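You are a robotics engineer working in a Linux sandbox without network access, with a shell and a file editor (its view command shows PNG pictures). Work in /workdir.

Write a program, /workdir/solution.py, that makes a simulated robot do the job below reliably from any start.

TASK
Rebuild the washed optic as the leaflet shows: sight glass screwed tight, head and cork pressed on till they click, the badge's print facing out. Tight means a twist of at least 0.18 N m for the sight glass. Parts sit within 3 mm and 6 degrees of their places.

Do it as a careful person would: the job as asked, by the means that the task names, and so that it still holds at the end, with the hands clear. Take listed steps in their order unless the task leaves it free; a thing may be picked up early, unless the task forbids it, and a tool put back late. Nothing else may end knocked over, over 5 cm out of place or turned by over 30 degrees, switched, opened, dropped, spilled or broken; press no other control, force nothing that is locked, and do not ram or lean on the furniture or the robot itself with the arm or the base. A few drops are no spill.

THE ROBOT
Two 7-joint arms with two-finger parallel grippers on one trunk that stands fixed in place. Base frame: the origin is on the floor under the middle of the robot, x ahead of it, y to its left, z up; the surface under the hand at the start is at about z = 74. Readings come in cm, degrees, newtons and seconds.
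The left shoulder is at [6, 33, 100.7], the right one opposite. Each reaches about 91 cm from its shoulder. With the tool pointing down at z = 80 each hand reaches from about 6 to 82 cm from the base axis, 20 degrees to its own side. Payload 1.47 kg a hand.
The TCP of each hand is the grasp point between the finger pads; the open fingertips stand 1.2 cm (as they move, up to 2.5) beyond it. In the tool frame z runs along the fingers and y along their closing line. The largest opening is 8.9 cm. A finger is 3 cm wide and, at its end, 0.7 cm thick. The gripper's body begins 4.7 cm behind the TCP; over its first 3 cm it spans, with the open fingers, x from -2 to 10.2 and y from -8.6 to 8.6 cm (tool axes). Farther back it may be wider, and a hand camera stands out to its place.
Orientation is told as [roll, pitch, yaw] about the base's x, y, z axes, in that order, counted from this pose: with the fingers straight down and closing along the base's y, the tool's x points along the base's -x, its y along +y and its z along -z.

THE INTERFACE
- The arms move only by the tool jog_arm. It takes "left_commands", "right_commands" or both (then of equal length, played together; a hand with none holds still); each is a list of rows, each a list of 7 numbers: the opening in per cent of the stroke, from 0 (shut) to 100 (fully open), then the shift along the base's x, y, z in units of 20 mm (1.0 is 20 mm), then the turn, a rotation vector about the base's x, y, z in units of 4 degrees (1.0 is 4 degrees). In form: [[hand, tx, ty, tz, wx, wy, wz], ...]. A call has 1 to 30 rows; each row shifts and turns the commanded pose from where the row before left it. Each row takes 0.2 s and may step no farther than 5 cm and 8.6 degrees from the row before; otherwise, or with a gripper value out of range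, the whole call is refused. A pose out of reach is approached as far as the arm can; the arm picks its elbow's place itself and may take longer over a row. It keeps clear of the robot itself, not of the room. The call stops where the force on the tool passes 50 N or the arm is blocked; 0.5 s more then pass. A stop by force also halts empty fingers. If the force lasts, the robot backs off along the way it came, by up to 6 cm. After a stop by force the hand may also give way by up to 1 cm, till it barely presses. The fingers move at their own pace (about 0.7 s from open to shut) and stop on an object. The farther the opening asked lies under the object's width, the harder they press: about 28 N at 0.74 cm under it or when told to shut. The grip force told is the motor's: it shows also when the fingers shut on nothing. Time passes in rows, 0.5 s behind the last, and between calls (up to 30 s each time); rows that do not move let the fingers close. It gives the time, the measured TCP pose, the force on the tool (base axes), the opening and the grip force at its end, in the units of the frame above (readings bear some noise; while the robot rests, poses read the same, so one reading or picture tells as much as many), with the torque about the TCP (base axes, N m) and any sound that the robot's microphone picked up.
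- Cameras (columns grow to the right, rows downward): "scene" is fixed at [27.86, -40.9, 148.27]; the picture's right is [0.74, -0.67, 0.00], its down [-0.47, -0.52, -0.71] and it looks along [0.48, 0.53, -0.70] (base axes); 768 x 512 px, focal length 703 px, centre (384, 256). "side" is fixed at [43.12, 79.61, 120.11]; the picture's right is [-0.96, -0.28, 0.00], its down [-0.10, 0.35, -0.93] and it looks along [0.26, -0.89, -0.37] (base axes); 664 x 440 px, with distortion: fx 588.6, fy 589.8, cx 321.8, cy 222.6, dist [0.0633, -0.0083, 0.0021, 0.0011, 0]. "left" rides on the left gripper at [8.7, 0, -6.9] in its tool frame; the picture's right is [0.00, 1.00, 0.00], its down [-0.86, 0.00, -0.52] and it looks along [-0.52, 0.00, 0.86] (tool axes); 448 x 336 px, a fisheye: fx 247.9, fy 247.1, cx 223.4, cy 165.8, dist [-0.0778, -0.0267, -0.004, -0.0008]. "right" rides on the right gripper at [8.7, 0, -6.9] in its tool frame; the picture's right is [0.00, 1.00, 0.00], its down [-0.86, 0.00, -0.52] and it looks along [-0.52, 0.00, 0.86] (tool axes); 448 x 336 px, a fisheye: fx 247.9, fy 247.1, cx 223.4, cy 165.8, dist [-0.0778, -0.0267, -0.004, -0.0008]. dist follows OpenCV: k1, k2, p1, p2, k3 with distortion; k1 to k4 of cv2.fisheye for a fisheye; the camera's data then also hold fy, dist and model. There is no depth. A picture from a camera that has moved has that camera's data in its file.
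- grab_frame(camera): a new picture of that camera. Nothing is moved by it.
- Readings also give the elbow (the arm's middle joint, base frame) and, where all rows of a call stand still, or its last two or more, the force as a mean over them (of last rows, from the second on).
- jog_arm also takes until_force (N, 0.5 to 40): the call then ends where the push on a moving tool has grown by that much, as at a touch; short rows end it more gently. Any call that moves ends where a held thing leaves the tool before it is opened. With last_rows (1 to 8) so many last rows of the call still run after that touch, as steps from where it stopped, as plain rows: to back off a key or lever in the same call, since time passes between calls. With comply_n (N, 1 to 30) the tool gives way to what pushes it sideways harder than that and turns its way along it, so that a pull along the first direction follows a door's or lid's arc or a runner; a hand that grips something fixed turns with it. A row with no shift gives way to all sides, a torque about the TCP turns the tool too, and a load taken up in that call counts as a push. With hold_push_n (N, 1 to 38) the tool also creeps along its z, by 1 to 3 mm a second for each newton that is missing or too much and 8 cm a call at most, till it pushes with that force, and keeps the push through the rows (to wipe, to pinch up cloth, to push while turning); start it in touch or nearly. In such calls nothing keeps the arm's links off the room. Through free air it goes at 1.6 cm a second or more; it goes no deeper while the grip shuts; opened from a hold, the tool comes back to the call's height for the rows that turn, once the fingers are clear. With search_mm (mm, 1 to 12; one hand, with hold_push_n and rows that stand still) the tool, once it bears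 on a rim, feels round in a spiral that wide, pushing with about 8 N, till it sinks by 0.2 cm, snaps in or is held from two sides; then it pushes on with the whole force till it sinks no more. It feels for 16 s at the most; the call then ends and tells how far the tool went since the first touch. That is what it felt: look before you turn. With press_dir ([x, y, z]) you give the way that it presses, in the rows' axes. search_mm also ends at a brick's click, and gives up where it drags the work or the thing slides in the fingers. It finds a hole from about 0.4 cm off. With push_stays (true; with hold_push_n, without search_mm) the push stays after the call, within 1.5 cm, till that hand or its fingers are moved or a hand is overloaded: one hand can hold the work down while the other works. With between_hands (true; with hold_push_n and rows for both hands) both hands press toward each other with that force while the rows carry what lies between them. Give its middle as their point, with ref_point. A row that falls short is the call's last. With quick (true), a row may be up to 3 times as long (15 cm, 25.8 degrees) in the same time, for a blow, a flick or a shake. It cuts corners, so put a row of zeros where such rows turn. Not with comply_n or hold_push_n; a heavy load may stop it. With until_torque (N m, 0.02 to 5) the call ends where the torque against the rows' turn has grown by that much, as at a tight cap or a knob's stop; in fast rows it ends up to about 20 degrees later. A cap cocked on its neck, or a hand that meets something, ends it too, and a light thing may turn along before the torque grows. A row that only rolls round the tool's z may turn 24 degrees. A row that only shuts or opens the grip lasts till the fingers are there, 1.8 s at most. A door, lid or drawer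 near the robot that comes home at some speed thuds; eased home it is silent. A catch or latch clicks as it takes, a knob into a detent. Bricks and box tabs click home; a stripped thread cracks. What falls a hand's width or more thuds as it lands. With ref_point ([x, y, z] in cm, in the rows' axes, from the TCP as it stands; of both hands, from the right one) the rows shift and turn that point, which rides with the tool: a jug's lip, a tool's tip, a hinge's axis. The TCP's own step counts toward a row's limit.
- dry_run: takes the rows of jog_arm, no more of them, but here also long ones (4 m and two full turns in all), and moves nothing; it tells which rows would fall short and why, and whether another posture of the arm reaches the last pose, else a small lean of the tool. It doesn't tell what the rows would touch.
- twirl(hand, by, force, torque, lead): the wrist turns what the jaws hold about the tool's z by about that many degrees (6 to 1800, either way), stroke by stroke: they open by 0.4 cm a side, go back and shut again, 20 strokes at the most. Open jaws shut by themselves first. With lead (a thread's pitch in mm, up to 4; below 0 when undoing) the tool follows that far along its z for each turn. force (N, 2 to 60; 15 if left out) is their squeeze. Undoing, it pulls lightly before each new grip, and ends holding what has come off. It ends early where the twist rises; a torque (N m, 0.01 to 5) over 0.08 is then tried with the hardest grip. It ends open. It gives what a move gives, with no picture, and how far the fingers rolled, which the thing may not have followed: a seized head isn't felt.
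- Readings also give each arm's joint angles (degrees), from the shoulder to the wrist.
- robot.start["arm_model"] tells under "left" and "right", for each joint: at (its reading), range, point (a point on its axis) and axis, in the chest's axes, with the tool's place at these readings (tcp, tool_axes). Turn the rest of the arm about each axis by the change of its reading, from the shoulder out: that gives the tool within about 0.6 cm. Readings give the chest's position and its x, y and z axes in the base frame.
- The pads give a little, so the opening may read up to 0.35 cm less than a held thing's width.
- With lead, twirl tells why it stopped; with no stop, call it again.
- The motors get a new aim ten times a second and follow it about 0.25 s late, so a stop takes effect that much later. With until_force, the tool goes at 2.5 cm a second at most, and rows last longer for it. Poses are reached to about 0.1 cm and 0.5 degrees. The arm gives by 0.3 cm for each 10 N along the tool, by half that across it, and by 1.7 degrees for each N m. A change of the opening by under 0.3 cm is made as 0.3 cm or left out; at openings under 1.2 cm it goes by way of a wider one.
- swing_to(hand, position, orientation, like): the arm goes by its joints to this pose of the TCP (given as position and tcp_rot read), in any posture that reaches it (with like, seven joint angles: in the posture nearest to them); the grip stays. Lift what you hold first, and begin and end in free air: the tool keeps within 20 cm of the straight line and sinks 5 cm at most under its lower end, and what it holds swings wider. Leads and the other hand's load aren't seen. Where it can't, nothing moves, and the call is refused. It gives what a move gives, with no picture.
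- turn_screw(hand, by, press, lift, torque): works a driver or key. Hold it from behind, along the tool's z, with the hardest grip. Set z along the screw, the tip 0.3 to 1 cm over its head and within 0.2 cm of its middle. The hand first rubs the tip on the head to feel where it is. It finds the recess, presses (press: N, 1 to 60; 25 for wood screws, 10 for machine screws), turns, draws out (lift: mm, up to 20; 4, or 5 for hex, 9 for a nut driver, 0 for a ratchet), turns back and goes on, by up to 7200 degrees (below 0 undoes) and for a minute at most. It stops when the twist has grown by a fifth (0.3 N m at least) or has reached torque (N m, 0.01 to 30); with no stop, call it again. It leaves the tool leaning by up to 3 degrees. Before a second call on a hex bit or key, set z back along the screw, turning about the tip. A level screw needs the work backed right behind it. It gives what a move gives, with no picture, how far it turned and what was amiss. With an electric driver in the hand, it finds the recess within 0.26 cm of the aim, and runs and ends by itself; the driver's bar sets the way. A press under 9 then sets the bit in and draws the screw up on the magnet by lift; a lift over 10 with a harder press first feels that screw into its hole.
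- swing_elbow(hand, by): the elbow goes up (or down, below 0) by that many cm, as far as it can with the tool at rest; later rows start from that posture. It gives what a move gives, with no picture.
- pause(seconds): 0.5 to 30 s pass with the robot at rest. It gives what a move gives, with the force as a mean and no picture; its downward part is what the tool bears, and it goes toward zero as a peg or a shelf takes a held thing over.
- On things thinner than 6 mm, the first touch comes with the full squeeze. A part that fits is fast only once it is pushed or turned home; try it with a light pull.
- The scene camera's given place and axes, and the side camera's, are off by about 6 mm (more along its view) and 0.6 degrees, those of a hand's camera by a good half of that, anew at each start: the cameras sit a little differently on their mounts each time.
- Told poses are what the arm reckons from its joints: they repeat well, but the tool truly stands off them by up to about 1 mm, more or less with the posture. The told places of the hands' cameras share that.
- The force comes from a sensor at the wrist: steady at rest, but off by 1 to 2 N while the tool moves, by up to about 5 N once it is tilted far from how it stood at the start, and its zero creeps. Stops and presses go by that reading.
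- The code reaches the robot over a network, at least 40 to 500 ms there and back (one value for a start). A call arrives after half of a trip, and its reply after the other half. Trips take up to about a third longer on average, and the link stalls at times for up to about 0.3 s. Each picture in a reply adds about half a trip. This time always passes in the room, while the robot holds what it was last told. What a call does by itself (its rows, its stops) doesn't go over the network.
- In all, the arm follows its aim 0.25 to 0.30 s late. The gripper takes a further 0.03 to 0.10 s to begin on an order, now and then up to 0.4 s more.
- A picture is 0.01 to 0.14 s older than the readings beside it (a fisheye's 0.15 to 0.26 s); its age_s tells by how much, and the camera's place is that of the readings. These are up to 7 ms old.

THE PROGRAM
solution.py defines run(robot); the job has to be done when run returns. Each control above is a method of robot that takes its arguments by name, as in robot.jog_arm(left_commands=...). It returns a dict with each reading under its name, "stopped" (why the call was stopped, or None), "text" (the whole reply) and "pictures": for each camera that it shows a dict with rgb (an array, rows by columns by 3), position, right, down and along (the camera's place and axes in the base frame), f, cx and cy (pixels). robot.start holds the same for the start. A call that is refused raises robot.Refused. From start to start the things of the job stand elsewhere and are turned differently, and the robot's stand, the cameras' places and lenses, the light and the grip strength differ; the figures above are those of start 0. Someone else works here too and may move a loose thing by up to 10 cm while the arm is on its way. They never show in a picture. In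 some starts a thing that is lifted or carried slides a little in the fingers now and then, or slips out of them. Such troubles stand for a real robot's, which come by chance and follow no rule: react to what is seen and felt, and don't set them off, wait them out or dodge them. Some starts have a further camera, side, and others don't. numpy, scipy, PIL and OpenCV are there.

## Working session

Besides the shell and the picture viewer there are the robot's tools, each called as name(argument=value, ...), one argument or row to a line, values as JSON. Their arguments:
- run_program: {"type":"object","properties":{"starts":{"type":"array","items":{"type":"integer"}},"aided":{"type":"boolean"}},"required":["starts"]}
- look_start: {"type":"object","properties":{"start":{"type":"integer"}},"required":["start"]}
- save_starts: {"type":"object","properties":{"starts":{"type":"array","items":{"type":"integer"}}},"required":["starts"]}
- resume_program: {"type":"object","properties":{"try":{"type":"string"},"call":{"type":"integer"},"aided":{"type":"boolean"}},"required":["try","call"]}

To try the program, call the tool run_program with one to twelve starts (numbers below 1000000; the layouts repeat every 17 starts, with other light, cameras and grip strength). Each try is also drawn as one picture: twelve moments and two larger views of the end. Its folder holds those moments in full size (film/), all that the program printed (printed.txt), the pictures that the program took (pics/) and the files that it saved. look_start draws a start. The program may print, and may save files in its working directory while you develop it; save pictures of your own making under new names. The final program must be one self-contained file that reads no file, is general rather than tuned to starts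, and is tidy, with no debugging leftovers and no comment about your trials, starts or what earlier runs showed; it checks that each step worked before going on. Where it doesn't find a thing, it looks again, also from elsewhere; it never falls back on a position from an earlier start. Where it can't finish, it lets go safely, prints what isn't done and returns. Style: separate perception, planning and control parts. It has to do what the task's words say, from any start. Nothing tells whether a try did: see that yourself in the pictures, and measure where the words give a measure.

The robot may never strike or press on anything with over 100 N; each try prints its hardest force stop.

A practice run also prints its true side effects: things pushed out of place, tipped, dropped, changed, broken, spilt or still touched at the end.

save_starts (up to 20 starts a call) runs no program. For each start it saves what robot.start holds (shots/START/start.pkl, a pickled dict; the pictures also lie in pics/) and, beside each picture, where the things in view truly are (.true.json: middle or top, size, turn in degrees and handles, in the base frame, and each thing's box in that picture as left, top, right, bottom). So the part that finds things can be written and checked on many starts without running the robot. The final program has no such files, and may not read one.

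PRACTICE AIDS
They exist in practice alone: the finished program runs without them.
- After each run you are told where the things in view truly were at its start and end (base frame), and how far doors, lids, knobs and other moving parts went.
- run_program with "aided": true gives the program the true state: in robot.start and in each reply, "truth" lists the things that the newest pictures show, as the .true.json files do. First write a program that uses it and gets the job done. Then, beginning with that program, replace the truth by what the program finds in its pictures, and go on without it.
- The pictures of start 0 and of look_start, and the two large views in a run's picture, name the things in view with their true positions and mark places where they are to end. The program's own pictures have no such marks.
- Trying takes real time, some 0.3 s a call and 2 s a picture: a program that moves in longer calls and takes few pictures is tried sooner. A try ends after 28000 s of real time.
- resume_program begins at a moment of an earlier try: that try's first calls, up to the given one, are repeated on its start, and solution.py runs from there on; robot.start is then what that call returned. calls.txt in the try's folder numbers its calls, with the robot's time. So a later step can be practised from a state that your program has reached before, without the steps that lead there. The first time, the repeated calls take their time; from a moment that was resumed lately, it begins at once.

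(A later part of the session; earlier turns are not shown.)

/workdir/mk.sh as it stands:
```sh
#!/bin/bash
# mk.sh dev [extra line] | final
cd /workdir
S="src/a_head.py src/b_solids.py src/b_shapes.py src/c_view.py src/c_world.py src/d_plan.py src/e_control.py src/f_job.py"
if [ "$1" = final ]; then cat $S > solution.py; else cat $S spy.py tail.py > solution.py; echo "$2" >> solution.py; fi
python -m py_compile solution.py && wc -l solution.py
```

```bash
cd /workdir && cat src/d_plan.py src/e_control.py
```

```text
# --------------------------------------------------------------------------
# Planning
# --------------------------------------------------------------------------

TIP = 2.44  # how far the fingertips stand beyond the TCP, unless the hand is wide open
ROLLS = range(15, 331, 15)  # of the wrist, from its stop
ELBOW_UP = (-20.0, -20.0, -15.0, 120.0, -10.0, 85.0, -150.0)


@dataclass(frozen=True)
class Pose:
    """A pose of the TCP: fingers down, turned by yaw, then leant by a level rotation vector."""
    position: np.ndarray
    yaw: float = 0.0
    tilt: np.ndarray = field(default_factory=lambda: np.zeros(3))

    @property
    def matrix(self):
        return turned(self.tilt) @ turned(self.yaw * UP) @ np.diag([-1.0, 1.0, -1.0])

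    def at(self, position):
        return replace(self, position=np.array(position, float))

    def raised(self, by):
        return self.at(self.position + by * UP)

    def to_base(self, points):
        return self.position + np.asarray(points) @ self.matrix.T

    def to_tool(self, points):
        return (np.asarray(points) - self.position) @ self.matrix

    def angle_to(self, other):
        return np.hypot(self.yaw - other.yaw, np.linalg.norm(self.tilt - other.tilt))

    def towards(self, other, share):
        mix = lambda a, b: a + share * (b - a)
        return Pose(mix(self.position, other.position), mix(self.yaw, other.yaw),
                    mix(self.tilt, other.tilt))


def leaning(direction, degrees):
    """The tilt that points the fingers this much towards a level direction."""
    return degrees * np.cross(heading(direction), UP)


def straight_steps(start, goal, step):
    """Equal steps of (shift, turn). A turn too small for the arm to make is left out."""
    angle = start.angle_to(goal)
    if angle < 0.6:
        goal = start.at(goal.position)
    count = int(max(1, np.ceil(np.linalg.norm(goal.position - start.position) / step),
                    np.ceil(angle / 7.0)))
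    poses = [start.towards(goal, k / count) for k in range(count + 1)]
    return [(b.position - a.position,
             Rotation.from_matrix(b.matrix @ a.matrix.T).as_rotvec(degrees=True))
            for a, b in zip(poses, poses[1:])]


class Reach:
    """What one arm reaches with its elbow up, worked out from the robot's arm model."""

    def __init__(self, start, side):
        model = start["arm_model"][side]
        points = np.array(model["point"])
        shoulder, elbow, wrist = points[1], points[3], points[5]
        hand = np.array(model["tcp"]) - wrist
        self.sign = 1.0 if side == "left" else -1.0
        self.shoulder = np.array(start["chest position"]) + shoulder @ np.array(start["chest axes"])
        self.length = np.linalg.norm(elbow - shoulder) + np.linalg.norm(wrist - elbow)
        self.hand_length = abs(hand @ model["axis"][6])
        self.hand_offset = np.sqrt(hand @ hand - self.hand_length ** 2)
        self.lamps_from, self.under_lamps = np.inf, np.inf

    def mind_lamps(self, stand):
        """Lamps hang low behind the stand: there the TCP stays down, or the wrist leans back."""
        self.lamps_from, self.under_lamps = stand.position[0] + 3.0, stand.position[2] + 15.0

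    def spare(self, pose):
        """How much farther the arm could stretch at this pose."""
        axis = pose.matrix[:, 2]
        span = pose.position - self.hand_length * axis - self.shoulder
        across = np.linalg.norm(np.cross(span, axis))
        return self.length - np.hypot(span @ axis, across - self.hand_offset)

    def allows(self, pose, spare=1.2):
        wrist = pose.to_base([0.0, 0.0, -self.hand_length])
        return self.spare(pose) >= spare and (pose.position[2] <= self.under_lamps or wrist[0] < self.lamps_from)

    def outward(self, position):
        return bearing(position - self.shoulder)

    def roll(self, position, yaw):
        """How far the wrist is rolled from its stop at this yaw."""
        return (self.sign * (yaw - self.outward(position)) + 3.0) % 360.0 - 3.0

    def yaw(self, position, roll):
        return self.outward(position) + self.sign * roll

    def unwound(self, position, yaw):
        """This yaw, counted within the one full turn that the wrist can make here."""
        return self.yaw(position, self.roll(position, yaw))

    def upright(self, position):
        """The pose with the fingers down and as little yaw as the wrist allows."""
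        return Pose(np.array(position, float), self.sign * max(0.0, self.sign * self.yaw(position, ROLLS[0])))

    def within_reach(self, pose, direction=None, spare=1.2):
        """This pose, leant outwards (or in this direction) as much as it takes to get there."""
        direction = self.outward(pose.position) if direction is None else direction
        for lean in range(0, 60, 2):
            leant = replace(pose, tilt=pose.tilt + leaning(direction, lean))
            if self.allows(leant, spare):
                return leant
        raise Trouble(f"{np.round(pose.position, 1)} is out of reach")

    def parking(self):
        return Pose(self.shoulder + [20.0, 20.0 * self.sign, 7.0], 65.0 * self.sign)

    def ready(self):
        return Pose(self.shoulder + [32.0, -13.0 * self.sign, 2.0])

    def lookouts(self, turn):
        """Poses from which the hand's camera takes in this side of the bar."""
        poses = [self.upright(self.shoulder + [ahead, self.sign * across, 0.0])
                 for ahead, across in ((39.0, -8.0), (42.0, -25.0), (42.0, -43.0))]
        return [replace(pose, yaw=pose.yaw + self.sign * turn) for pose in poses]

    def climb(self, pose, height):
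        """The corners of the way straight up (or down) from a pose to this height."""
        if abs(height - pose.position[2]) < 0.3:
            return []
        end = self.within_reach(pose.at(at_height(pose.position, height)))
        if pose.position[2] + 1.0 < self.under_lamps < height and end.angle_to(pose) > 0:
            return [end.at(at_height(end.position, self.under_lamps)), end]
        return [end]

    def route(self, start, goal, height):
        """The corners of a way from start to goal that crosses over at this height."""
        if level_distance(start.position, goal.position) < 0.5 and start.angle_to(goal) < 3.0:
            return []
        return self.climb(start, height) + self.climb(goal, height)[::-1]


def columns(tops, near, floor):
    """Points up the things whose tops these are, within a hand's size of a place."""
    tops = tops[np.linalg.norm(tops[:, :2] - near[:2], axis=1) < 20.0]
    points = np.vstack([tops - drop * UP for drop in np.arange(0.0, CLUTTER_HEIGHT, 1.5)])
    return points[points[:, 2] > floor]


def room_for(pose, opening, points):
    return Body((*gripper(opening), CAMERA), pose.position, pose.matrix).distance(points)


def clearest(poses, opening, tops):
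    """Of these poses, listed by preference, the one that leaves the hand most room."""
    if not poses:
        raise Trouble("a part is out of reach")
    points = columns(tops, poses[0].position, poses[0].position[2] - 5.0)
    merits = [min(room_for(pose, opening, points), 3.0) - 0.03 * rank - 0.06 * np.linalg.norm(pose.tilt)
              for rank, pose in enumerate(poses)]
    return poses[int(np.argmax(merits))]


def viewpoint(reach, point, turn, opening, tops):
    """A pose with the TCP at this point, or as far above it as the hand needs, and the camera turned round it."""
    points = columns(tops, point, point[2] - 5.0)
    for rise in range(12):
        pose = reach.upright(point + rise * UP)
        pose = reach.within_reach(replace(pose, yaw=pose.yaw + reach.sign * turn))
        if room_for(pose, opening, points) > 1.5:
            break
    return pose


def grasps(reach, part, body):
    """The poses in which the fingers can take an upright part. They lean only about their closing line."""
    place = body.position + part.hold * UP
    yaws = [reach.upright(place).yaw] + [reach.yaw(place, roll) for roll in ROLLS]
    if part is BADGE:
        yaws = [reach.unwound(place, body.yaw)]
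    poses = []
    for yaw in yaws:
        way = yaw if heading(yaw) @ heading(reach.outward(place)) > 0 else yaw + 180.0
        leant = (Pose(place - 2.0 * np.sin(np.radians(lean)) * heading(way), yaw, leaning(way, lean))
                 for lean in range(0, 42, 2))
        poses += [pose for pose in leant if reach.allows(pose.raised(3.0), spare=1.0)][:1]
    return poses


def ring_grasps(reach, ring):
    """The poses that take the ring across its outside, square to its plane and with the pads level."""
    middle = ring.to_base([0.0, 0.0, 0.25])
    if ring.lean < 5.0:
        poses = [reach.upright(middle)] + [Pose(middle, reach.yaw(middle, roll)) for roll in ROLLS]
    else:
        rolls = sorted(reach.roll(middle, bearing(ring.axis) + turn) for turn in (0.0, 180.0))
        poses = [Pose(middle, reach.yaw(middle, np.clip(roll, ROLLS[0], ROLLS[-1])), tilt_of(ring.axis))
                 for roll in rolls if ROLLS[0] - 8.0 < roll < ROLLS[-1] + 8.0]
    poses = [reach.within_reach(pose.raised(RING.hold), spare=0.7) for pose in poses]
    return [pose.at(middle - (RING.hold - 0.25) * pose.matrix[:, 2]) for pose in poses]


def free_place(reaches, tops, level):
    """The place on the bar with most room around it that these arms reach with the fingers down."""
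    places = [np.array([x, y, level]) for x in (42.0, 45.0, 48.0) for y in np.arange(-16.0, 17.0, 4.0)]
    places = [place for place in places if all(reach.allows(Pose(place + 12.0 * UP)) for reach in reaches)]
    room = cKDTree(tops[:, :2]).query(np.array(places)[:, :2])[0]
    return places[int(np.argmax(np.minimum(room, 12.0) + 0.02 * np.array(places)[:, 0]))]


def hold_of(grasp, body):
    """How the hand stands to the foot of a part that it grips; the pads centre it between them."""
    offset, across = grasp.position - body.position, grasp.matrix[:, 1]
    return grasp.at(offset - (offset @ across) * across)


def carrying(hold, foot, yaw):
    """The pose, at this yaw, in which a part held so stands upright with its foot at this place."""
    turn = turned((yaw - hold.yaw) * UP)
    return Pose(foot + turn @ hold.position, yaw, turn @ hold.tilt)


class Aim:
    """Where about its expected place an opening lies, learnt from the places where a part was blocked.

    Spread and play are told along the pads, where a part's place in the hand is less sure, and across them.
    In a mouth that is a funnel of this slope, a part sinks the deeper the nearer it is to the middle.
    """
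    SPREAD, CELL, SCATTER = np.array([0.09, 0.06]), 0.02, 0.04

    def __init__(self, yaw, play, funnel):
        self.turn, self.play, self.funnel = turned(yaw * UP)[:, :2], np.array(play), funnel
        span = np.arange(-0.7, 0.7, self.CELL)
        self.offsets = np.stack(np.meshgrid(span, span, indexing="ij"), axis=-1)
        self.odds = (1.0 + np.sum((self.offsets / self.SPREAD) ** 2, axis=-1) / 4.0) ** -3
        self.drift, self.depths = np.zeros(2), []

    def best(self):
        odds = self.odds
        if self.depths:
            odds = odds * (1.0 + np.var(self.depths, axis=0) / self.SCATTER ** 2) ** -len(self.depths)
        odds = ndimage.gaussian_filter(odds, np.hypot(0.6 * self.play, self.SCATTER) / self.CELL, mode="constant")
        return self.turn @ (self.offsets.reshape(-1, 2)[np.argmax(odds)] - self.drift)

    def blocked(self, aimed, landed):
        self.drift += 0.3 * ((landed - aimed) @ self.turn - self.drift)
        miss = np.abs(self.offsets - landed @ self.turn)
        self.odds *= 1.0 - 0.95 / (1.0 + (miss / self.play).max(axis=-1) ** 6)
        self.depths.append(self.funnel * np.linalg.norm(miss, axis=-1).clip(max=0.3) - landed[2])

# --------------------------------------------------------------------------
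# Control
# --------------------------------------------------------------------------

class Arm:
    """One arm with its gripper. Every move starts from the measured pose."""

    def __init__(self, robot, side):
        self.robot, self.side = robot, side
        self.reach = Reach(robot.start, side)
        self.lens = None
        self.opening = STROKE
        self.read(robot.start)

    def read(self, reply):
        value = lambda name: np.array(reply[f"{self.side}_{name}"], float)
        matrix = Rotation.from_euler("xyz", value("tcp_rot"), degrees=True).as_matrix()
        tilt = tilt_of(matrix[:, 2])
        position = value("position")
        yaw = self.reach.unwound(position, bearing((turned(-tilt) @ matrix)[:, 0]))
        self.pose = Pose(position, yaw, tilt)
        self.force = value("force")
        self.width, self.grip_force = float(value("width")), float(value("grasp_force"))
        self.stopped = reply["stopped"]
        self.clicked = any(line.startswith("heard") and ("snap" in line or "click" in line)
                           for line in reply["text"].splitlines())
        return reply

    @property
    def position(self):
        return self.pose.position

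    def holds(self, part):
        return abs(self.width - part.width) < 0.35 and self.grip_force > 1.0

    def look(self):
        picture = self.robot.grab_frame(camera=self.side)["pictures"][self.side]
        self.lens = self.lens or Lens(picture)
        return View(picture, self.lens, self.pose, self.width)

    def jog(self, steps, **options):
        """Run steps of (shift, turn) in one call."""
        hand = 100.0 * min(self.opening, STROKE) / STROKE
        rows = [[hand, *map(float, np.divide(shift, 2.0)), *map(float, np.divide(turn, 4.0))]
                for shift, turn in steps]
        return self.read(self.robot.jog_arm(**{f"{self.side}_commands": rows}, **options))

    def shift(self, vector, step=1.0, **options):
        """Go straight by this vector, in rows of at most this length."""
        count = int(np.clip(np.ceil(np.linalg.norm(vector) / step), 1, 30))
        return self.jog([(np.divide(vector, count), np.zeros(3))] * count, **options)

    def feel(self, vector, step=0.15, force=2.5):
        """Go by this vector until the tool meets something; tell whether it did."""
        calls = int(np.ceil(np.linalg.norm(vector) / step / 30))
        for _ in range(calls):
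            self.shift(np.divide(vector, calls), step, until_force=force)
            if self.stopped:
                return True
        return False

    def move(self, goal, step=3.0, tolerance=0.25):
        """Go straight to this pose through free air, and make sure of getting there."""
        for _ in range(4):
            steps = straight_steps(self.pose, goal, step)
            for first in range(0, len(steps), 30):
                self.jog(steps[first:first + 30])
                if self.stopped and "left the tool" in self.stopped:
                    raise Mishap("a part has left the fingers")
                if self.stopped:
                    raise Trouble(f"the {self.side} arm was stopped: {self.stopped}")
            miss, angle = np.linalg.norm(self.position - goal.position), self.pose.angle_to(goal)
            if miss < tolerance and angle < 1.0:
                break
        if miss > 0.8 or angle > 4.0:
            raise Trouble(f"the {self.side} arm falls short of {np.round(goal.position, 1)}")

    def rise(self, by):
        """Go straight up by this much, or as far as there is room."""
        heights = [z for z in np.arange(by, 0.5, -0.5) if self.reach.allows(self.pose.raised(z), spare=0.0)]
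        if heights:
            self.shift(heights[0] * UP)

    def press(self, hardest):
        """Push down until something clicks, and ease off again; tell whether it clicked.

        The arm gives aslant under the load, so the push is steered to keep the side force at zero.
        """
        tilt, free = self.pose.tilt, self.force
        slant = -0.18 * heading(self.reach.outward(self.position))

        def push(by):
            side = at_height(self.force - free, 0.0)
            slant[:] += 0.02 * np.sign(by) * side
            self.jog([((by * (slant - UP) + 0.025 * side) / 4, (tilt - self.pose.tilt) / 4)] * 4)
            return self.force[2] - free[2]

        for _ in range(20):
            load = push(0.4)
            clicked = self.clicked
            if clicked or self.stopped or load > hardest:
                break
        for _ in range(8):
            if load > 2.0:
                load = push(-min(0.6, 0.06 * load))
        return clicked

    def search(self, width):
        """Feel round in a spiral this wide until the held thing sinks into an opening."""
        self.jog([(np.zeros(3), np.zeros(3))] * 3, hold_push_n=5.0, search_mm=10.0 * width)

    def grip(self, opening):
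        self.opening = opening
        self.jog([(np.zeros(3), np.zeros(3))])
        return self.width

    def twirl(self, degrees, torque, lead):
        """Screw in what is between the jaws; tell whether it came up to the torque."""
        self.read(self.robot.twirl(hand=self.side, by=degrees, force=20.0, torque=torque, lead=lead))
        self.opening = self.width
        return "torque asked for" in (self.stopped or "")

    def unfold(self):
        """Swing to the parking place, elbow up, from where the whole bar is in reach."""
        park = self.reach.parking()
        self.read(self.robot.swing_to(hand=self.side, position=park.position.tolist(),
                                      orientation=[0.0, 0.0, park.yaw], like=list(ELBOW_UP)))

    def travel(self, goal, height):
        """Go up to this height, across, and down to the goal."""
        for pose in self.reach.route(self.pose, goal, height):
            self.move(pose, tolerance=0.6)
        self.move(goal)
```

```bash
cd /workdir && cat src/f_job.py
```

```text
# --------------------------------------------------------------------------
# The job
# --------------------------------------------------------------------------

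ATTEMPTS = 8
SURVEY_TURNS = (0.0, 45.0)
HOVER = 7.0           # above a grasp, where the part is measured
TIGHT = 0.28          # N m: above the 0.18 asked for
THREAD_PITCH = 1.5    # mm
HARDEST_PUSH = 38.0


class Job:
    """The builder arm fits every part; the other arm helps to look and to bring what is out of its reach."""

    def __init__(self, robot):
        self.arms = [Arm(robot, side) for side in ("left", "right")]
        self.builder = self.arms[0]
        self.at_work = None
        self.scene = Scene()
        self.last_views = []
        self.held = self.hold = None

    # Getting about

    def call(self, arm):
        """Bring this arm to the bar, after parking the other."""
        if arm is not self.at_work:
            self.park()
            arm.move(arm.reach.ready())
            self.at_work = arm
        return arm

    def park(self):
        if self.at_work:
            self.leave_bar()
            self.at_work.move(self.at_work.reach.parking())
            self.at_work = None

    def leave_bar(self):
        arm = self.at_work
        if self.scene.tray and arm.position[2] < arm.reach.ready().position[2] - 3.0:
            self.travel(arm.reach.ready())
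        arm.move(arm.reach.ready())

    def travel(self, goal):
        """Take the hand at work over all things to the goal, and make sure that its load is still there."""
        below = self.hold.position[2] if self.held else TIP
        self.at_work.travel(goal, self.scene.top(but=self.held) + below + 2.0)
        self.check_hold()

    def check_hold(self):
        if self.held and not self.at_work.holds(self.held):
            raise Mishap(f"the {self.held.name} is not in the fingers")

    def look_about(self, point, turns):
        arm, views = self.at_work, []
        for turn in turns:
            self.travel(viewpoint(arm.reach, point, turn, arm.opening, self.scene.obstacles()))
            views.append(arm.look())
        return views

    def survey(self, turn):
        """Pictures of the whole bar from both hands, the builder's last."""
        views = []
        for arm in sorted(self.arms, key=lambda arm: arm is self.builder):
            self.call(arm)
            self.leave_bar()
            arm.opening = STROKE
            for pose in arm.reach.lookouts(turn):
                arm.move(pose)
                views.append(arm.look())
        return views

    # Learning the scene

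    def prepare(self):
        scene = self.scene
        for arm in reversed(self.arms):
            arm.unfold()
        far = []
        for turn in SURVEY_TURNS:
            far += self.survey(turn)
            scene.stand = scene.stand or scene.find_fixture(far, STAND, BAR_MIDDLE, 0.5)
            scene.tray = scene.stand and scene.find_fixture(far, FULL_TRAY, scene.stand.position, 0.38)
            if scene.tray:
                break
        else:
            raise Trouble("the stand or the tray is not to be seen")
        for arm in self.arms:
            arm.reach.mind_lamps(scene.stand)
        self.builder = max(self.arms, key=lambda arm: min(
            arm.reach.spare(Pose(body.position + 12.0 * UP)) for body in (scene.stand, scene.tray)))
        self.call(self.builder)
        of_stand = self.measure_stand(far)
        of_tray = self.look_about(scene.tray.to_base([2.5, -2.5, 14.0]), (0.0, 90.0, 180.0))
        if not scene.read_tray(of_tray):
            raise Trouble("the tray does not look as it should")
        scene.find_standing(far, (GLASS, HEAD, CORK))
        scene.map_clutter(far + of_stand + of_tray)

    def measure_stand(self, far):
        """Measure the stand and the cameras' mounts by pictures from all round and a touch on its rim."""
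        scene, arm = self.scene, self.builder
        for _ in range(3):
            close = self.look_about(scene.stand.position + 15.0 * UP, (0.0, 90.0, 180.0, 270.0))
            views = close + [view for view in far if view.lens is arm.lens]
            scene.centre_stand(close)
            scene.calibrate(views, (2.0, 2.0, 5.0))
            if min(likeness([view], scene.stand) for view in close) > 0.6:
                break
        else:
            raise Trouble("the stand does not look as it should")
        arm.opening = 3.6
        rim = scene.seen_level(close[0]) + RIM
        self.travel(arm.reach.upright(at_height(scene.stand.position, rim + TIP + 2.0)))
        if not arm.feel(-4.0 * UP):
            raise Trouble("the stand's rim is not felt")
        scene.set_level(arm.position[2] - TIP - RIM, close[0])
        arm.shift(3.0 * UP)
        arm.opening = STROKE
        scene.calibrate([view for view in far if view.lens is not arm.lens], (0.0, 0.0, 0.0))
        return close

    def seek(self, part):
        """Look all over the bar for a part whose place is not known."""
        scene = self.scene
        wanted = [other for other in (GLASS, HEAD, CORK) if other not in scene.fitted and other is not part]
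        for turn in SURVEY_TURNS:
            if part in scene.find_standing(self.survey(turn) + self.last_views, wanted + [part]):
                return
        raise Trouble(f"the {part.name} is not to be seen")

    # Taking and putting down

    def fetch(self, part):
        """End with the part in the builder's hand; its fingers straight down, unless the part is from the tray."""
        if part not in self.scene.loose:
            self.seek(part)
        if part is RING:
            return self.take_ring()
        above = Pose(self.scene.loose[part].position + (part.hold + 5.0) * UP)
        if not part.nest and not self.builder.reach.allows(above, spare=1.0):
            self.take(max(self.arms, key=lambda arm: arm.reach.spare(above)), part)
            self.put_down()
        self.take(self.builder, part)
        if not part.nest and np.any(self.hold.tilt):
            self.put_down()
            self.take(self.builder, part)

    def note(self, part, body, within):
        """Note where a part was seen; to be measured well, it had to be about where it was."""
        last = self.scene.loose.pop(part)
        if body is None:
            raise Mishap(f"the {part.name} is not where it was")
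        self.scene.loose[part] = body
        if level_distance(body.position, last.position) > within:
            raise Mishap(f"the {part.name} has been moved")

    def measure(self, part):
        """Look at an upright part from two sides."""
        scene, last = self.scene, self.scene.loose[part]
        height = min(last.position[2] + part.hold + HOVER, self.at_work.reach.under_lamps)
        views = self.last_views = self.look_about(at_height(last.position, height), (90.0, 0.0))
        self.note(part, scene.spot(views, part, 2.0) or scene.spot(views[-1:], part, 12.0), within=1.0)

    def take(self, arm, part):
        """Measure an upright part from close by, grip it and lift it."""
        scene = self.scene
        self.call(arm).opening = part.gap
        if not scene.at_seat(part):
            self.measure(part)
        body = scene.loose[part]
        grasp = clearest(grasps(arm.reach, part, body), part.gap, scene.obstacles(but=part))
        self.travel(arm.reach.within_reach(grasp.raised(5.0), spare=0.7))
        arm.move(grasp.raised(4.0), step=0.25, tolerance=0.12)
        if arm.feel(grasp.position - arm.position, step=0.5, force=4.0):
            raise Mishap(f"something is in the way to the {part.name}")
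        arm.grip(part.squeeze)
        self.held, self.hold = part, hold_of(grasp.at(arm.position), body)
        self.check_hold()
        if arm.feel(1.0 * UP, step=0.3, force=10.0) and arm.holds(part):
            raise Mishap(f"the {part.name} does not come up")
        arm.rise(4.0)
        self.check_hold()

    def take_ring(self):
        """Measure how the ring lies, and take it by its outside with the very ends of the fingers."""
        scene, arm = self.scene, self.call(self.builder)
        arm.opening = STROKE
        last = scene.loose[RING].position
        views = self.look_about(at_height(last, scene.level + 14.0), (0.0, 90.0, 180.0))
        ring = scene.spot_ring(views, 3.0) or scene.spot_ring(views, 10.0)
        self.note(RING, ring, within=4.0)
        grasp = clearest(ring_grasps(arm.reach, ring), RING.gap, scene.obstacles(but=RING))
        back = -grasp.matrix[:, 2]
        arm.opening = RING.gap
        self.travel(arm.reach.within_reach(grasp.at(grasp.position + 4.0 * back), spare=0.7))
        arm.move(grasp.at(grasp.position + 1.0 * back), step=0.5, tolerance=0.12)
        if arm.feel(grasp.position - arm.position):
            arm.shift(0.12 * back)
        self.held, self.hold = RING, Pose(RING.hold * UP)
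        for _ in range(3):
            arm.grip(RING.squeeze + 1.0)
            arm.opening = RING.squeeze
            arm.shift(0.3 * back, step=0.1)
            if arm.width < POST_RADIUS + 1.0:
                break
            arm.grip(RING.gap)  # the fingers have caught the post under it
        self.check_hold()
        arm.shift(1.0 * back, step=0.15)
        arm.shift(3.0 * back)
        self.check_hold()

    def put_down(self):
        """Stand the held part on a free place that the builder reaches."""
        scene, arm, part = self.scene, self.at_work, self.held
        place = free_place((arm.reach, self.builder.reach), scene.obstacles(but=part), scene.level)
        self.travel(carrying(self.hold, place + 1.5 * UP, arm.reach.upright(place).yaw))
        arm.feel(-2.5 * UP)
        scene.loose[part] = Body(part.shape, place)
        self.let_go()

    def let_go(self):
        if self.held:
            self.at_work.grip(self.held.gap)
            self.held = None
        self.at_work.rise(4.0)

    # Fitting

    def over_seat(self, above):
        """Carry the held part to where its foot is this far above the mouth of its seat; give that pose."""
        reach, seat = self.builder.reach, self.scene.seat(self.held)
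        foot = at_height(seat.position, self.scene.level + self.held.mouth + above)
        pose = carrying(self.hold, foot, reach.unwound(foot, seat.yaw) if self.held is BADGE else reach.upright(foot).yaw)
        self.travel(pose.raised(0.5))
        self.builder.shift(pose.position - self.builder.position, step=0.12)
        return pose

    def sunk(self):
        """How far the held part's foot is below the mouth of its seat."""
        return self.scene.level + self.held.mouth + self.hold.position[2] - self.builder.position[2]

    def thread_in(self, play, depth, taps, funnel=0.0):
        """Lower the held part by this depth into an opening with so much play; tap about until it goes in."""
        arm, pose = self.builder, self.over_seat(1.2)
        aim, foot = Aim(pose.yaw, play, funnel), pose.position - self.hold.position[2] * UP
        for _ in range(taps):
            offset = aim.best()
            arm.shift(at_height(pose.position + offset - arm.position, -0.4), step=0.1)
            arm.feel((self.sunk() - depth - 0.4) * UP, step=0.12, force=2.0)
            self.check_hold()
            if self.sunk() > 0.55 * depth:
                return True
            aim.blocked(offset, arm.pose.to_base(pose.to_tool(foot)) - foot)
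            self.hold = self.hold.raised(max(0.0, -self.sunk()))  # it may have slid down in the fingers
            arm.shift((0.8 + self.sunk()) * UP)
        return False

    def work_in(self, depth):
        """Let the held part bear on the mouth of its seat, and feel round until it has sunk by this depth."""
        for _ in range(3):
            self.over_seat(0.8)
            self.builder.feel(-2.4 * UP)
            if self.sunk() < depth:
                self.builder.search(0.4)
            self.check_hold()
            if self.sunk() > depth:
                return True
        return False

    def start_thread(self):
        """Stand the glass on its thread. A second grip at right angles centres it, and is too wide if it is cocked."""
        arm, yaw = self.builder, self.over_seat(1.2).yaw
        middle = at_height(self.scene.stand.position, self.scene.level + GLASS.mouth + GLASS.hold)
        for turn in (90.0, 0.0, 90.0, 0.0):
            arm.feel(-2.0 * UP)
            self.check_hold()
            arm.grip(GLASS.gap)
            arm.move(Pose(middle, yaw + arm.reach.sign * turn), tolerance=0.12)
            if arm.grip(GLASS.squeeze) < GLASS.width + 0.12:
                return True
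            arm.shift(1.2 * UP, step=0.3)
            arm.shift(middle + 1.2 * UP - arm.position, step=0.1)
        return False

    def touch_top(self, part, opening):
        """Feel down onto a part on the stand with the fingers this far apart; give how proud it stands."""
        arm, top = self.builder, self.scene.seat(part).corners()[:, 2].max()
        arm.move(arm.reach.upright(at_height(self.scene.stand.position, top + TIP + 1.8)))
        arm.grip(opening)
        arm.feel(-2.6 * UP)
        return arm.position[2] - fingertip(opening) - top

    def press_home(self, part, straddle):
        """Press a held part till it clicks; if it slides in the fingers, go on with their ends on its top."""
        clicked = self.builder.press(HARDEST_PUSH)
        self.let_go()
        for _ in range(3):
            if clicked and self.touch_top(HEAD, 0.0) < 0.15:
                self.builder.shift(2.0 * UP)
                return
            self.builder.shift(1.0 * UP)
            self.touch_top(part, straddle)
            self.builder.press(HARDEST_PUSH)
            clicked = True
        raise Trouble(f"the {part.name} does not click home")

    def fit_ring(self):
        """The fingers come to rest on the cup's rim; the ring springs round and drops into the recess."""
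        self.over_seat(1.0)
        self.builder.feel(-2.0 * UP)
        self.builder.grip(RING.gap - 0.4)
        self.held = None
        self.builder.shift(4.0 * UP)

    def fit_spindle(self):
        if not self.thread_in(play=(0.1, 0.1), depth=3.2, taps=30, funnel=0.8):
            raise Trouble("the spindle does not go into its hole")
        self.let_go()

    def fit_spring(self):
        if not self.thread_in(play=(0.1, 0.1), depth=3.9, taps=30):
            raise Trouble("the spring does not go over the spindle")
        self.let_go()

    def fit_glass(self):
        arm = self.builder
        if not (self.start_thread() and any(arm.twirl(1400.0, TIGHT, THREAD_PITCH) for _ in range(3))):
            arm.grip(GLASS.squeeze)
            if arm.feel(2.0 * UP, force=10.0):
                self.let_go()
                raise Trouble("the sight glass does not get tight")
            self.put_down()
            raise Mishap("the sight glass has not taken the thread")
        self.let_go()
        if self.touch_top(GLASS, 2.9) > 0.25:
            raise Trouble("the sight glass does not screw home")
        arm.shift(2.0 * UP)

    def fit_head(self):
        self.over_seat(1.2)
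        self.builder.feel(-2.2 * UP)
        self.check_hold()
        self.press_home(HEAD, straddle=0.0)

    def fit_cork(self):
        if not (self.thread_in(play=(0.04, 0.04), depth=0.85, taps=10, funnel=1.1) or self.work_in(0.9)):
            raise Trouble("the cork does not go over the stem")
        self.press_home(CORK, straddle=1.4)

    def fit_badge(self):
        if not (self.thread_in(play=(0.045, 0.09), depth=1.2, taps=3) or self.work_in(0.7)):
            raise Trouble("the badge does not go into its slot")
        self.builder.feel(-0.8 * UP, force=5.0)
        self.let_go()

    def seen_seated(self, part):
        """Look at the part's seat, from other sides too if need be."""
        scene, arm = self.scene, self.call(self.builder)
        seat = scene.seat(part)
        height = max(scene.top(), seat.corners()[:, 2].max()) + TIP + 2.0
        arm.opening = STROKE
        for turn in (0.0, 35.0, 70.0):
            views = self.look_about(at_height(scene.stand.position, height), (turn,))
            if likeness(views, seat, scene.fixtures(), "grey") > part.seated_like:
                return True
        return False

    def after_mishap(self, part):
        """Open the hand. A part that has slipped out is sought below it, and first in its seat."""
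        scene, arm = self.scene, self.at_work
        if not self.held:
            return arm.rise(4.0)
        below = at_height(arm.position, scene.level)
        self.let_go()
        if level_distance(below, scene.loose[part].position) > 3.0:
            scene.loose[part] = Body(part.shape, below)
        if level_distance(below, scene.seat(part).position) < 3.0 and self.seen_seated(part):
            scene.loose[part] = scene.seat(part)

    def fit(self, part, step):
        """One step of the leaflet, begun again if the part is moved or slips."""
        scene = self.scene
        for _ in range(ATTEMPTS):
            try:
                self.fetch(part)
                step()
                done = self.seen_seated(part)
                scene.loose[part] = Body(part.shape, at_height(scene.seat(part).position, scene.level))
            except Mishap as mishap:
                print(f"Once more: {mishap}.")
                self.after_mishap(part)
                done = part.nest and scene.at_seat(part)  # the parts from the tray only have to lie there
            if done:
                del scene.loose[part]
                return scene.fitted.append(part)
        raise Trouble(f"the {part.name} could not be fitted")

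    def build(self):
        self.prepare()
        steps = (self.fit_ring, self.fit_spindle, self.fit_spring, self.fit_glass,
                 self.fit_head, self.fit_cork, self.fit_badge)
        for part, step in zip(PARTS, steps):
            self.fit(part, step)

    def withdraw(self):
        """Set down what is still in the hand, and get clear."""
        try:
            if self.held:
                self.at_work.rise(4.0)
                self.put_down()
        except Mishap:
            self.let_go()
        self.park()


def run(robot):
    job = Job(robot)
    try:
        job.build()
        print("The optic is rebuilt.")
    except (Trouble, robot.Refused) as trouble:
        missing = ", ".join(part.name for part in PARTS if part not in job.scene.fitted)
        print(f"Stopped: {trouble}. Not fitted: {missing}.")
    try:
        job.withdraw()
    except (Trouble, robot.Refused) as trouble:
        print(f"The hand is not clear: {trouble}.")
```

```bash
cd /workdir && ./mk.sh final && cp -r src src_bak5 && cat tail.py spy.py lg.sh dev.py | head -220
```

```text
1558 solution.py

# ---- dev only
import pickle,traceback,builtins,time
np.set_printoptions(precision=2,suppress=True)
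NM={RING:'sealing ring',SPINDLE:'valve spindle',SPRING:'coil spring',GLASS:'sight glass',HEAD:'optic head',CORK:'cork sleeve',BADGE:'measure badge'}
HH={RING:.25,SPINDLE:3.8,SPRING:1.5,GLASS:2.1,HEAD:2.2,CORK:1.2,BADGE:1.7}
class D: n=0;T={};last={};tag='survey';rob=None;job=None;log=open('log.txt','w');stop=None;flags=[]
def note(*a):
    D.rob.note(*a);D.log.write(f'{D.rob.t:.0f} '+' '.join(map(str,a))+'\n');D.log.flush()
def print(*a): note('PRINT',*a);D.flags.append(' '.join(map(str,a)))
def _up(d):
    t=d.get('truth') or []
    if isinstance(t,dict):t=t['things']
    D.last={x['name']:x for x in t};D.T.update(D.last)
def _snap(self,tag):
    d=self.robot.grab_frame(camera=self.side);_up(d);p=d['pictures'][self.side];self.lens=self.lens or Lens(p)
    pickle.dump(dict(pic=p,p=self.position,R=self.pose.matrix,w=self.width,truth=d.get('truth'),tag=tag,cam=self.side,mount=self.lens.mount),open(f'l{D.n:03d}_{tag}.pkl','wb'));D.n+=1
    return p
def _look(self):
    import sys
    f=sys._getframe(1);names=[]
    while f and len(names)<3:names.append(f.f_code.co_name);f=f.f_back
    nm=[n for n in names if n not in('look_about','w')][0]
    return View(_snap(self,D.tag+'_'+nm),self.lens,self.pose,self.width)
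Arm.look=_look
def err(part,body):
    t=D.T.get(NM[part])
    if t and body: return (body.to_base([0,0,HH[part]])-t['centre'],'tilt',t['tilt'],round(body.lean,1))
    return (body and body.position,)
def wrap(cls,name,after=None,before=None):
    f=getattr(cls,name)
    def w(*a,**k):
        if before:before(*a,**k)
        r=f(*a,**k)
        if after:after(r,*a,**k)
        return r
    setattr(cls,name,w)
def inhand(j,part,tag):
    if not D.T:return
    arm=j.at_work;_snap(arm,D.tag+'_'+tag);t=D.last.get(NM[part])
    if not t:note('  inhand',tag,'not seen');return
    o=arm.pose.to_tool(t['centre'])-j.hold.to_tool(HH[part]*UP);big=np.abs(o).max()>.3 and part is not RING
    note('  inhand',tag,o,'tilt',t['tilt'],'w',arm.width,'g',arm.grip_force,'SLID' if big else '')
    if big:D.flags.append(f'SLID {part.name} {o}')
def _fit(j,p,s):
    if D.stop is p: raise Trouble('dev stop')
    D.tag=p.name.split()[-1];note('STEP',p.name)
wrap(Job,'fit',before=_fit)
wrap(Scene,'spot',lambda r,s,v,p,reach:note('  spot',reach,*err(p,r),r and round(likeness(v,r,s.fixtures(),s.ground(r)),2)))
wrap(Scene,'spot_ring',lambda r,s,v,reach:note('  ring',reach,*err(RING,r),r and round(likeness(v,r,s.fixtures(),s.ground(r)),2)))
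def _prep(r,j):
    s=j.scene;t=D.T.get('coil spring');C=np.array(t['centre'])-[2.2,12,3.7] if t else 0
    note('stand',s.stand.position,'err',s.stand.position-C,round(s.stand.yaw,2),'tray',round(s.tray.yaw,2),j.builder.side,'mount',j.builder.lens.mount)
wrap(Job,'prepare',_prep)
wrap(Job,'take',lambda r,j,a,p:(note('  took',a.side,'yaw',round(j.hold.yaw),'lean',round(np.linalg.norm(j.hold.tilt)),j.hold.position),inhand(j,p,'lift')))
wrap(Job,'over_seat',lambda r,j,ab:inhand(j,j.held,'over'))
wrap(Aim,'blocked',lambda r,a,o,l:(note('  blocked',o[:2],l),D.flags.append('tap'+D.tag)))
wrap(Scene,'read_tray',lambda r,s,v:note('  nests',*[err(p,s.loose[p])[0] for p in (SPINDLE,SPRING,BADGE)]))
wrap(Job,'start_thread',lambda r,j:(note('  thread',r,j.builder.width,round(j.builder.pose.yaw)),inhand(j,GLASS,'cross')))
wrap(Arm,'press',lambda r,a,h:note('  press',r,a.position[2]))
wrap(Arm,'search',lambda r,a,h:(note('  search',a.position[2]),D.flags.append('search')))
wrap(Job,'touch_top',lambda r,j,p,o:note('  top',p.name[-5:],round(r,2)))
wrap(Arm,'twirl',lambda r,a,*x:note('  twirl',r,a.position[2],a.stopped))
def _seen(r,j,p):
    t=D.last.get(NM[p]);note('  seated',r,D.like,t and (np.array(t['centre'])-j.scene.seat(p).to_base([0,0,HH[p]]),t['tilt']))
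wrap(Job,'seen_seated',_seen)
_lk=likeness
def likeness(*a,**k):
    r=_lk(*a,**k);D.like=round(r,2);return r
_run=run
def run(robot):
    D.rob=Spy(robot);_up(robot.start)
    try:_run(D.rob)
    except Exception as e: note(traceback.format_exc());D.flags.append(repr(e))
    builtins.print(f'{D.rob.t:.0f}s taps',{f[3:]:D.flags.count(f) for f in D.flags if f[:3]=='tap'},[f for f in D.flags if f[:3]!='tap'])
import pickle as _pk, builtins as _bi, traceback as _tb
class Spy:
    """dev only: logs every call"""
    def __init__(s,r):
        s._r=r;s.start=r.start;s.Refused=r.Refused;s.f=open('calls.log','w');s.k=0;s.t=0
    def note(s,*a): s.f.write('# '+' '.join(map(str,a))+'\n');s.f.flush()
    def __getattr__(s,name):
        def call(**k):
            s.k+=1
            d=getattr(s._r,name)(**k);side=k.get('hand') or ('right' if 'right_commands' in k else 'left')
            a={x:y for x,y in k.items() if not x.endswith('commands')}
            rows=k.get(side+'_commands')
            if rows: a=f"{len(rows)}r g{rows[-1][0]*.089:.2f} d{np.round(np.sum(rows,0)[1:4]*2,2).tolist()} t{np.round(np.sum(rows,0)[4:]*4,1).tolist()} {a or ''}"
            ex=[l[:110] for l in d['text'].split('\n') if not l.startswith(('left','right','chest','time','truth'))]
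            ex=[l[:22] if 'changed by as much' in l else l for l in ex]
            o=''
            if side+'_position' in d: s.t=d['time_s'];o=f"{d[side+'_position']} {d[side+'_tcp_rot']} F{d[side+'_force']} w{d[side+'_width']} g{d[side+'_grasp_force']}"
            s.f.write(f"{s.k} {s.t:.0f}s {side[0]} {name[:4]} {a} -> {o} {ex if ex and name!='grab_frame' else ''}\n".replace(', ',','));s.f.flush()
            return d
        return call
#!/bin/bash
# lg.sh run start... : compact log
r=$1; shift
for s in "$@"; do echo "== $s"; grep -v "STEP\|seated True\|inhand lift\|twirl False" runs/${r}_start$s/log.txt | sed 's/tilt \([0-9]*\) 0.0/t\1/; s/  */ /g; s/the twist at the wrist rose to the //; s/Once more: //' | cut -c1-200 | awk '{$1="";print}' | tr '\n' '|' ; echo; done
import pickle,glob,os,time,sys
src=''.join(open(f).read() for f in sorted(glob.glob('/workdir/src/[a-f]_*.py'),key=lambda f:f.replace('b_solids','b_a')))
exec(compile(src,'core','exec'))
from tools import mosaic,lab,gam
np.set_printoptions(precision=2,suppress=True,linewidth=170)
NM=dict(ring='sealing ring',spindle='valve spindle',spring='coil spring',glass='sight glass',head='optic head',cork='cork sleeve',badge='measure badge')
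class Run:
    def __init__(s,d):
        s.d=d;s.files=sorted(glob.glob(d+'/l[0-9]*.pkl'));s.lens={};s.start=int(d.split('start')[1]);s.cache={}
        s.T={}
        import json
        for f in glob.glob(f'/workdir/shots/{s.start%17}/pics/*.true.json'):
            for t in json.load(open(f))['things']:s.T[t['name']]=t
        sp=s.T['coil spring']['centre'];s.C=np.array([sp[0]-2.2,sp[1]-12,74.]);s.post=np.array([sp[0],sp[1]+5.8,74.])
    def views(s,*tags,cam=None):
        out=[]
        for f in s.files:
            if not any(f.endswith('_'+t+'.pkl') for t in tags):continue
            if f not in s.cache:
                r=pickle.load(open(f,'rb'))
                if r['cam'] not in('left','right'):continue
                if r['cam'] not in s.lens:s.lens[r['cam']]=Lens(r['pic'])
                M=r['R']@np.diag([-1.,1,-1]);tilt=tilt_of(M[:,2])
                v=View(r['pic'],s.lens[r['cam']],Pose(r['p'],bearing((turned(-tilt)@M)[:,0]),tilt),r['w']);v.rgb=r['pic']['rgb'];v.cam=r['cam'];v.w=r['w'];v.tag=r['tag']
                t=r.get('truth') or [];t=t['things'] if isinstance(t,dict) else t;v.truth={x['name']:x for x in t};s.cache[f]=v
            if cam in(None,s.cache[f].cam):out.append(s.cache[f])
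        return out
def runs(pat): return [Run(d) for p in pat.split(',') for d in sorted(glob.glob('/workdir/runs/'+p))]
def pair(v,body,k=3,hiders=(),ground='bar'):
    s=Sketch(v,body,hiders,ground);im=v.image[s.window];T=smooth(np.einsum('khw,kc->hwc',s.cover,s.colours),BLUR)
    f=lambda a:gam(cv2.resize(np.clip(a*[190,145,95],0,255).astype(np.uint8)[:,:,::-1],None,fx=k,fy=k,interpolation=cv2.INTER_CUBIC),.7)
    return np.hstack([f(im),f(T*(.5+.5*s.valid[...,None]))])
def outline(v,bodies,box,k=3):
    x0,y0,x1,y1=box;im=gam(cv2.resize(v.rgb[y0:y1,x0:x1,::-1],None,fx=k,fy=k,interpolation=cv2.INTER_CUBIC),.65)
    px=np.stack(np.meshgrid((np.arange((x1-x0)*k)+.5)/k-.5+x0,(np.arange((y1-y0)*k)+.5)/k-.5+y0),-1);c,A=v.frame();r=v.lens.rays_of(px).reshape(-1,3)@A.T
    D=np.full(len(r),np.inf);P=np.full(len(r),-1)
    for b in bodies:
        d,p=b.cast(c,r);m=d<D;D[m]=d[m];P[m]=p[m]
    P=P.reshape(im.shape[:2]);e=np.zeros(P.shape,bool);e[1:]|=P[1:]!=P[:-1];e[:,1:]|=P[:,1:]!=P[:,:-1]
    e&=(np.add.outer(np.arange(P.shape[0]),2*np.arange(P.shape[1]))%5<2);im[e]=(0,255,0);return im
def calib(R,vs=None,blurs=(3,1.5,0)):
    vs=vs or R.views('stand');b0=Body(STAND,R.C)
    x=refine(vs,lambda x:(b0.moved([x[0],x[1],0],x[2]*UP),x[3:]),[2,2,5,.35,.35,.35,.4,.4,.4],blurs=blurs);vs[0].lens.mount=x[3:];R.stand=b0.moved([x[0],x[1],0],x[2]*UP);return x
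def resid(v,body,hiders=(),ground='bar'):
    s=Sketch(v,body,hiders,ground);m=s.near&s.valid;out=np.zeros(v.image.shape,np.float32);M=np.zeros(v.open.shape,bool)
    if not m.any():return out,M
    s.near=np.ones_like(m);p,g,r=s.misfit(0);out[s.window][s.valid]=r;M[s.window]=m;return out,M
def fitdims(D,make,cases,free=None,rounds=4,h=.05):
    """cases: (view, place(shape)->body, hiders, ground)"""
    free=free or list(D)
    for it in range(rounds):
        A=np.eye(len(free))*3;b=np.zeros(len(free));cost=0
        for v,place,hid,gr in cases:
            r,M=resid(v,place(make(D)),hid,gr)
            if not M.any():continue
            r=r[M];w=np.repeat(1/(1+(r**2).mean(1)/.12**2),3);r=r.ravel();cost+=np.log1p(r**2/.12**2).sum()
            J=np.stack([(resid(v,place(make(dict(D,**{k:D[k]+h}))),hid,gr)[0][M]-resid(v,place(make(dict(D,**{k:D[k]-h}))),hid,gr)[0][M]).ravel()/(2*h) for k in free],1)
            A+=J.T@(J*w[:,None]);b-=J.T@(r*w)
        st=np.clip(np.linalg.solve(A,b)*1.3,-.15,.15);D=dict(D,**{k:D[k]+s for k,s in zip(free,st)})
    print(round(cost),{k:round(float(v),2) for k,v in D.items()},'last step',np.abs(st).max().round(3));return D
def paints(cases,shape):
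    acc={}
    for v,place,hid,gr in cases:
        b=place(shape);s=Sketch(v,b,hid,gr);m=s.near&s.valid
        if m.sum()<30:continue
        c,A=v.frame();d,p=b.cast(c,v.lens.samples[s.window].reshape(-1,3)@A.T);used=np.unique(np.where(np.isfinite(d),p,-1))
        C=np.stack([smooth(l,BLUR)[m] for l in s.cover],1);x=np.linalg.solve(C.T@C+np.eye(len(used)),C.T@v.image[s.window][m]+s.colours)
        g=x[0].mean() if gr=='bar' else 1
        for u,c in zip(used,x):acc.setdefault(list(PAINTS)[u] if u>=0 else 'GROUND',[]).append(c/g)
    print('   ',{k:np.median(a,0).round(2).tolist() for k,a in acc.items()})
def calall(RS):
    f='/workdir/v/cal.pkl';C=pickle.load(open(f,'rb')) if os.path.exists(f) else {}
    for R in RS:
        vs=R.views('stand')+R.views('survey','tray',cam='left')
        if R.d not in C:C[R.d]=calib(R,vs)
        x=C[R.d];R.lens['left'].mount=x[3:];R.stand=Body(STAND,R.C).moved([x[0],x[1],0],x[2]*UP);R.x=x
    pickle.dump(C,open(f,'wb'))
def withmount(R,tag):
    out=[]
    for f in R.files:
        if f.endswith('_'+tag+'.pkl'):
            R.views(tag);v=R.cache[f];v.lens.mount=pickle.load(open(f,'rb'))['mount'];v.file=f;yield v
PT=dict(ring=RING,spindle=SPINDLE,spring=SPRING,glass=GLASS,head=HEAD,cork=CORK,badge=BADGE)
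```

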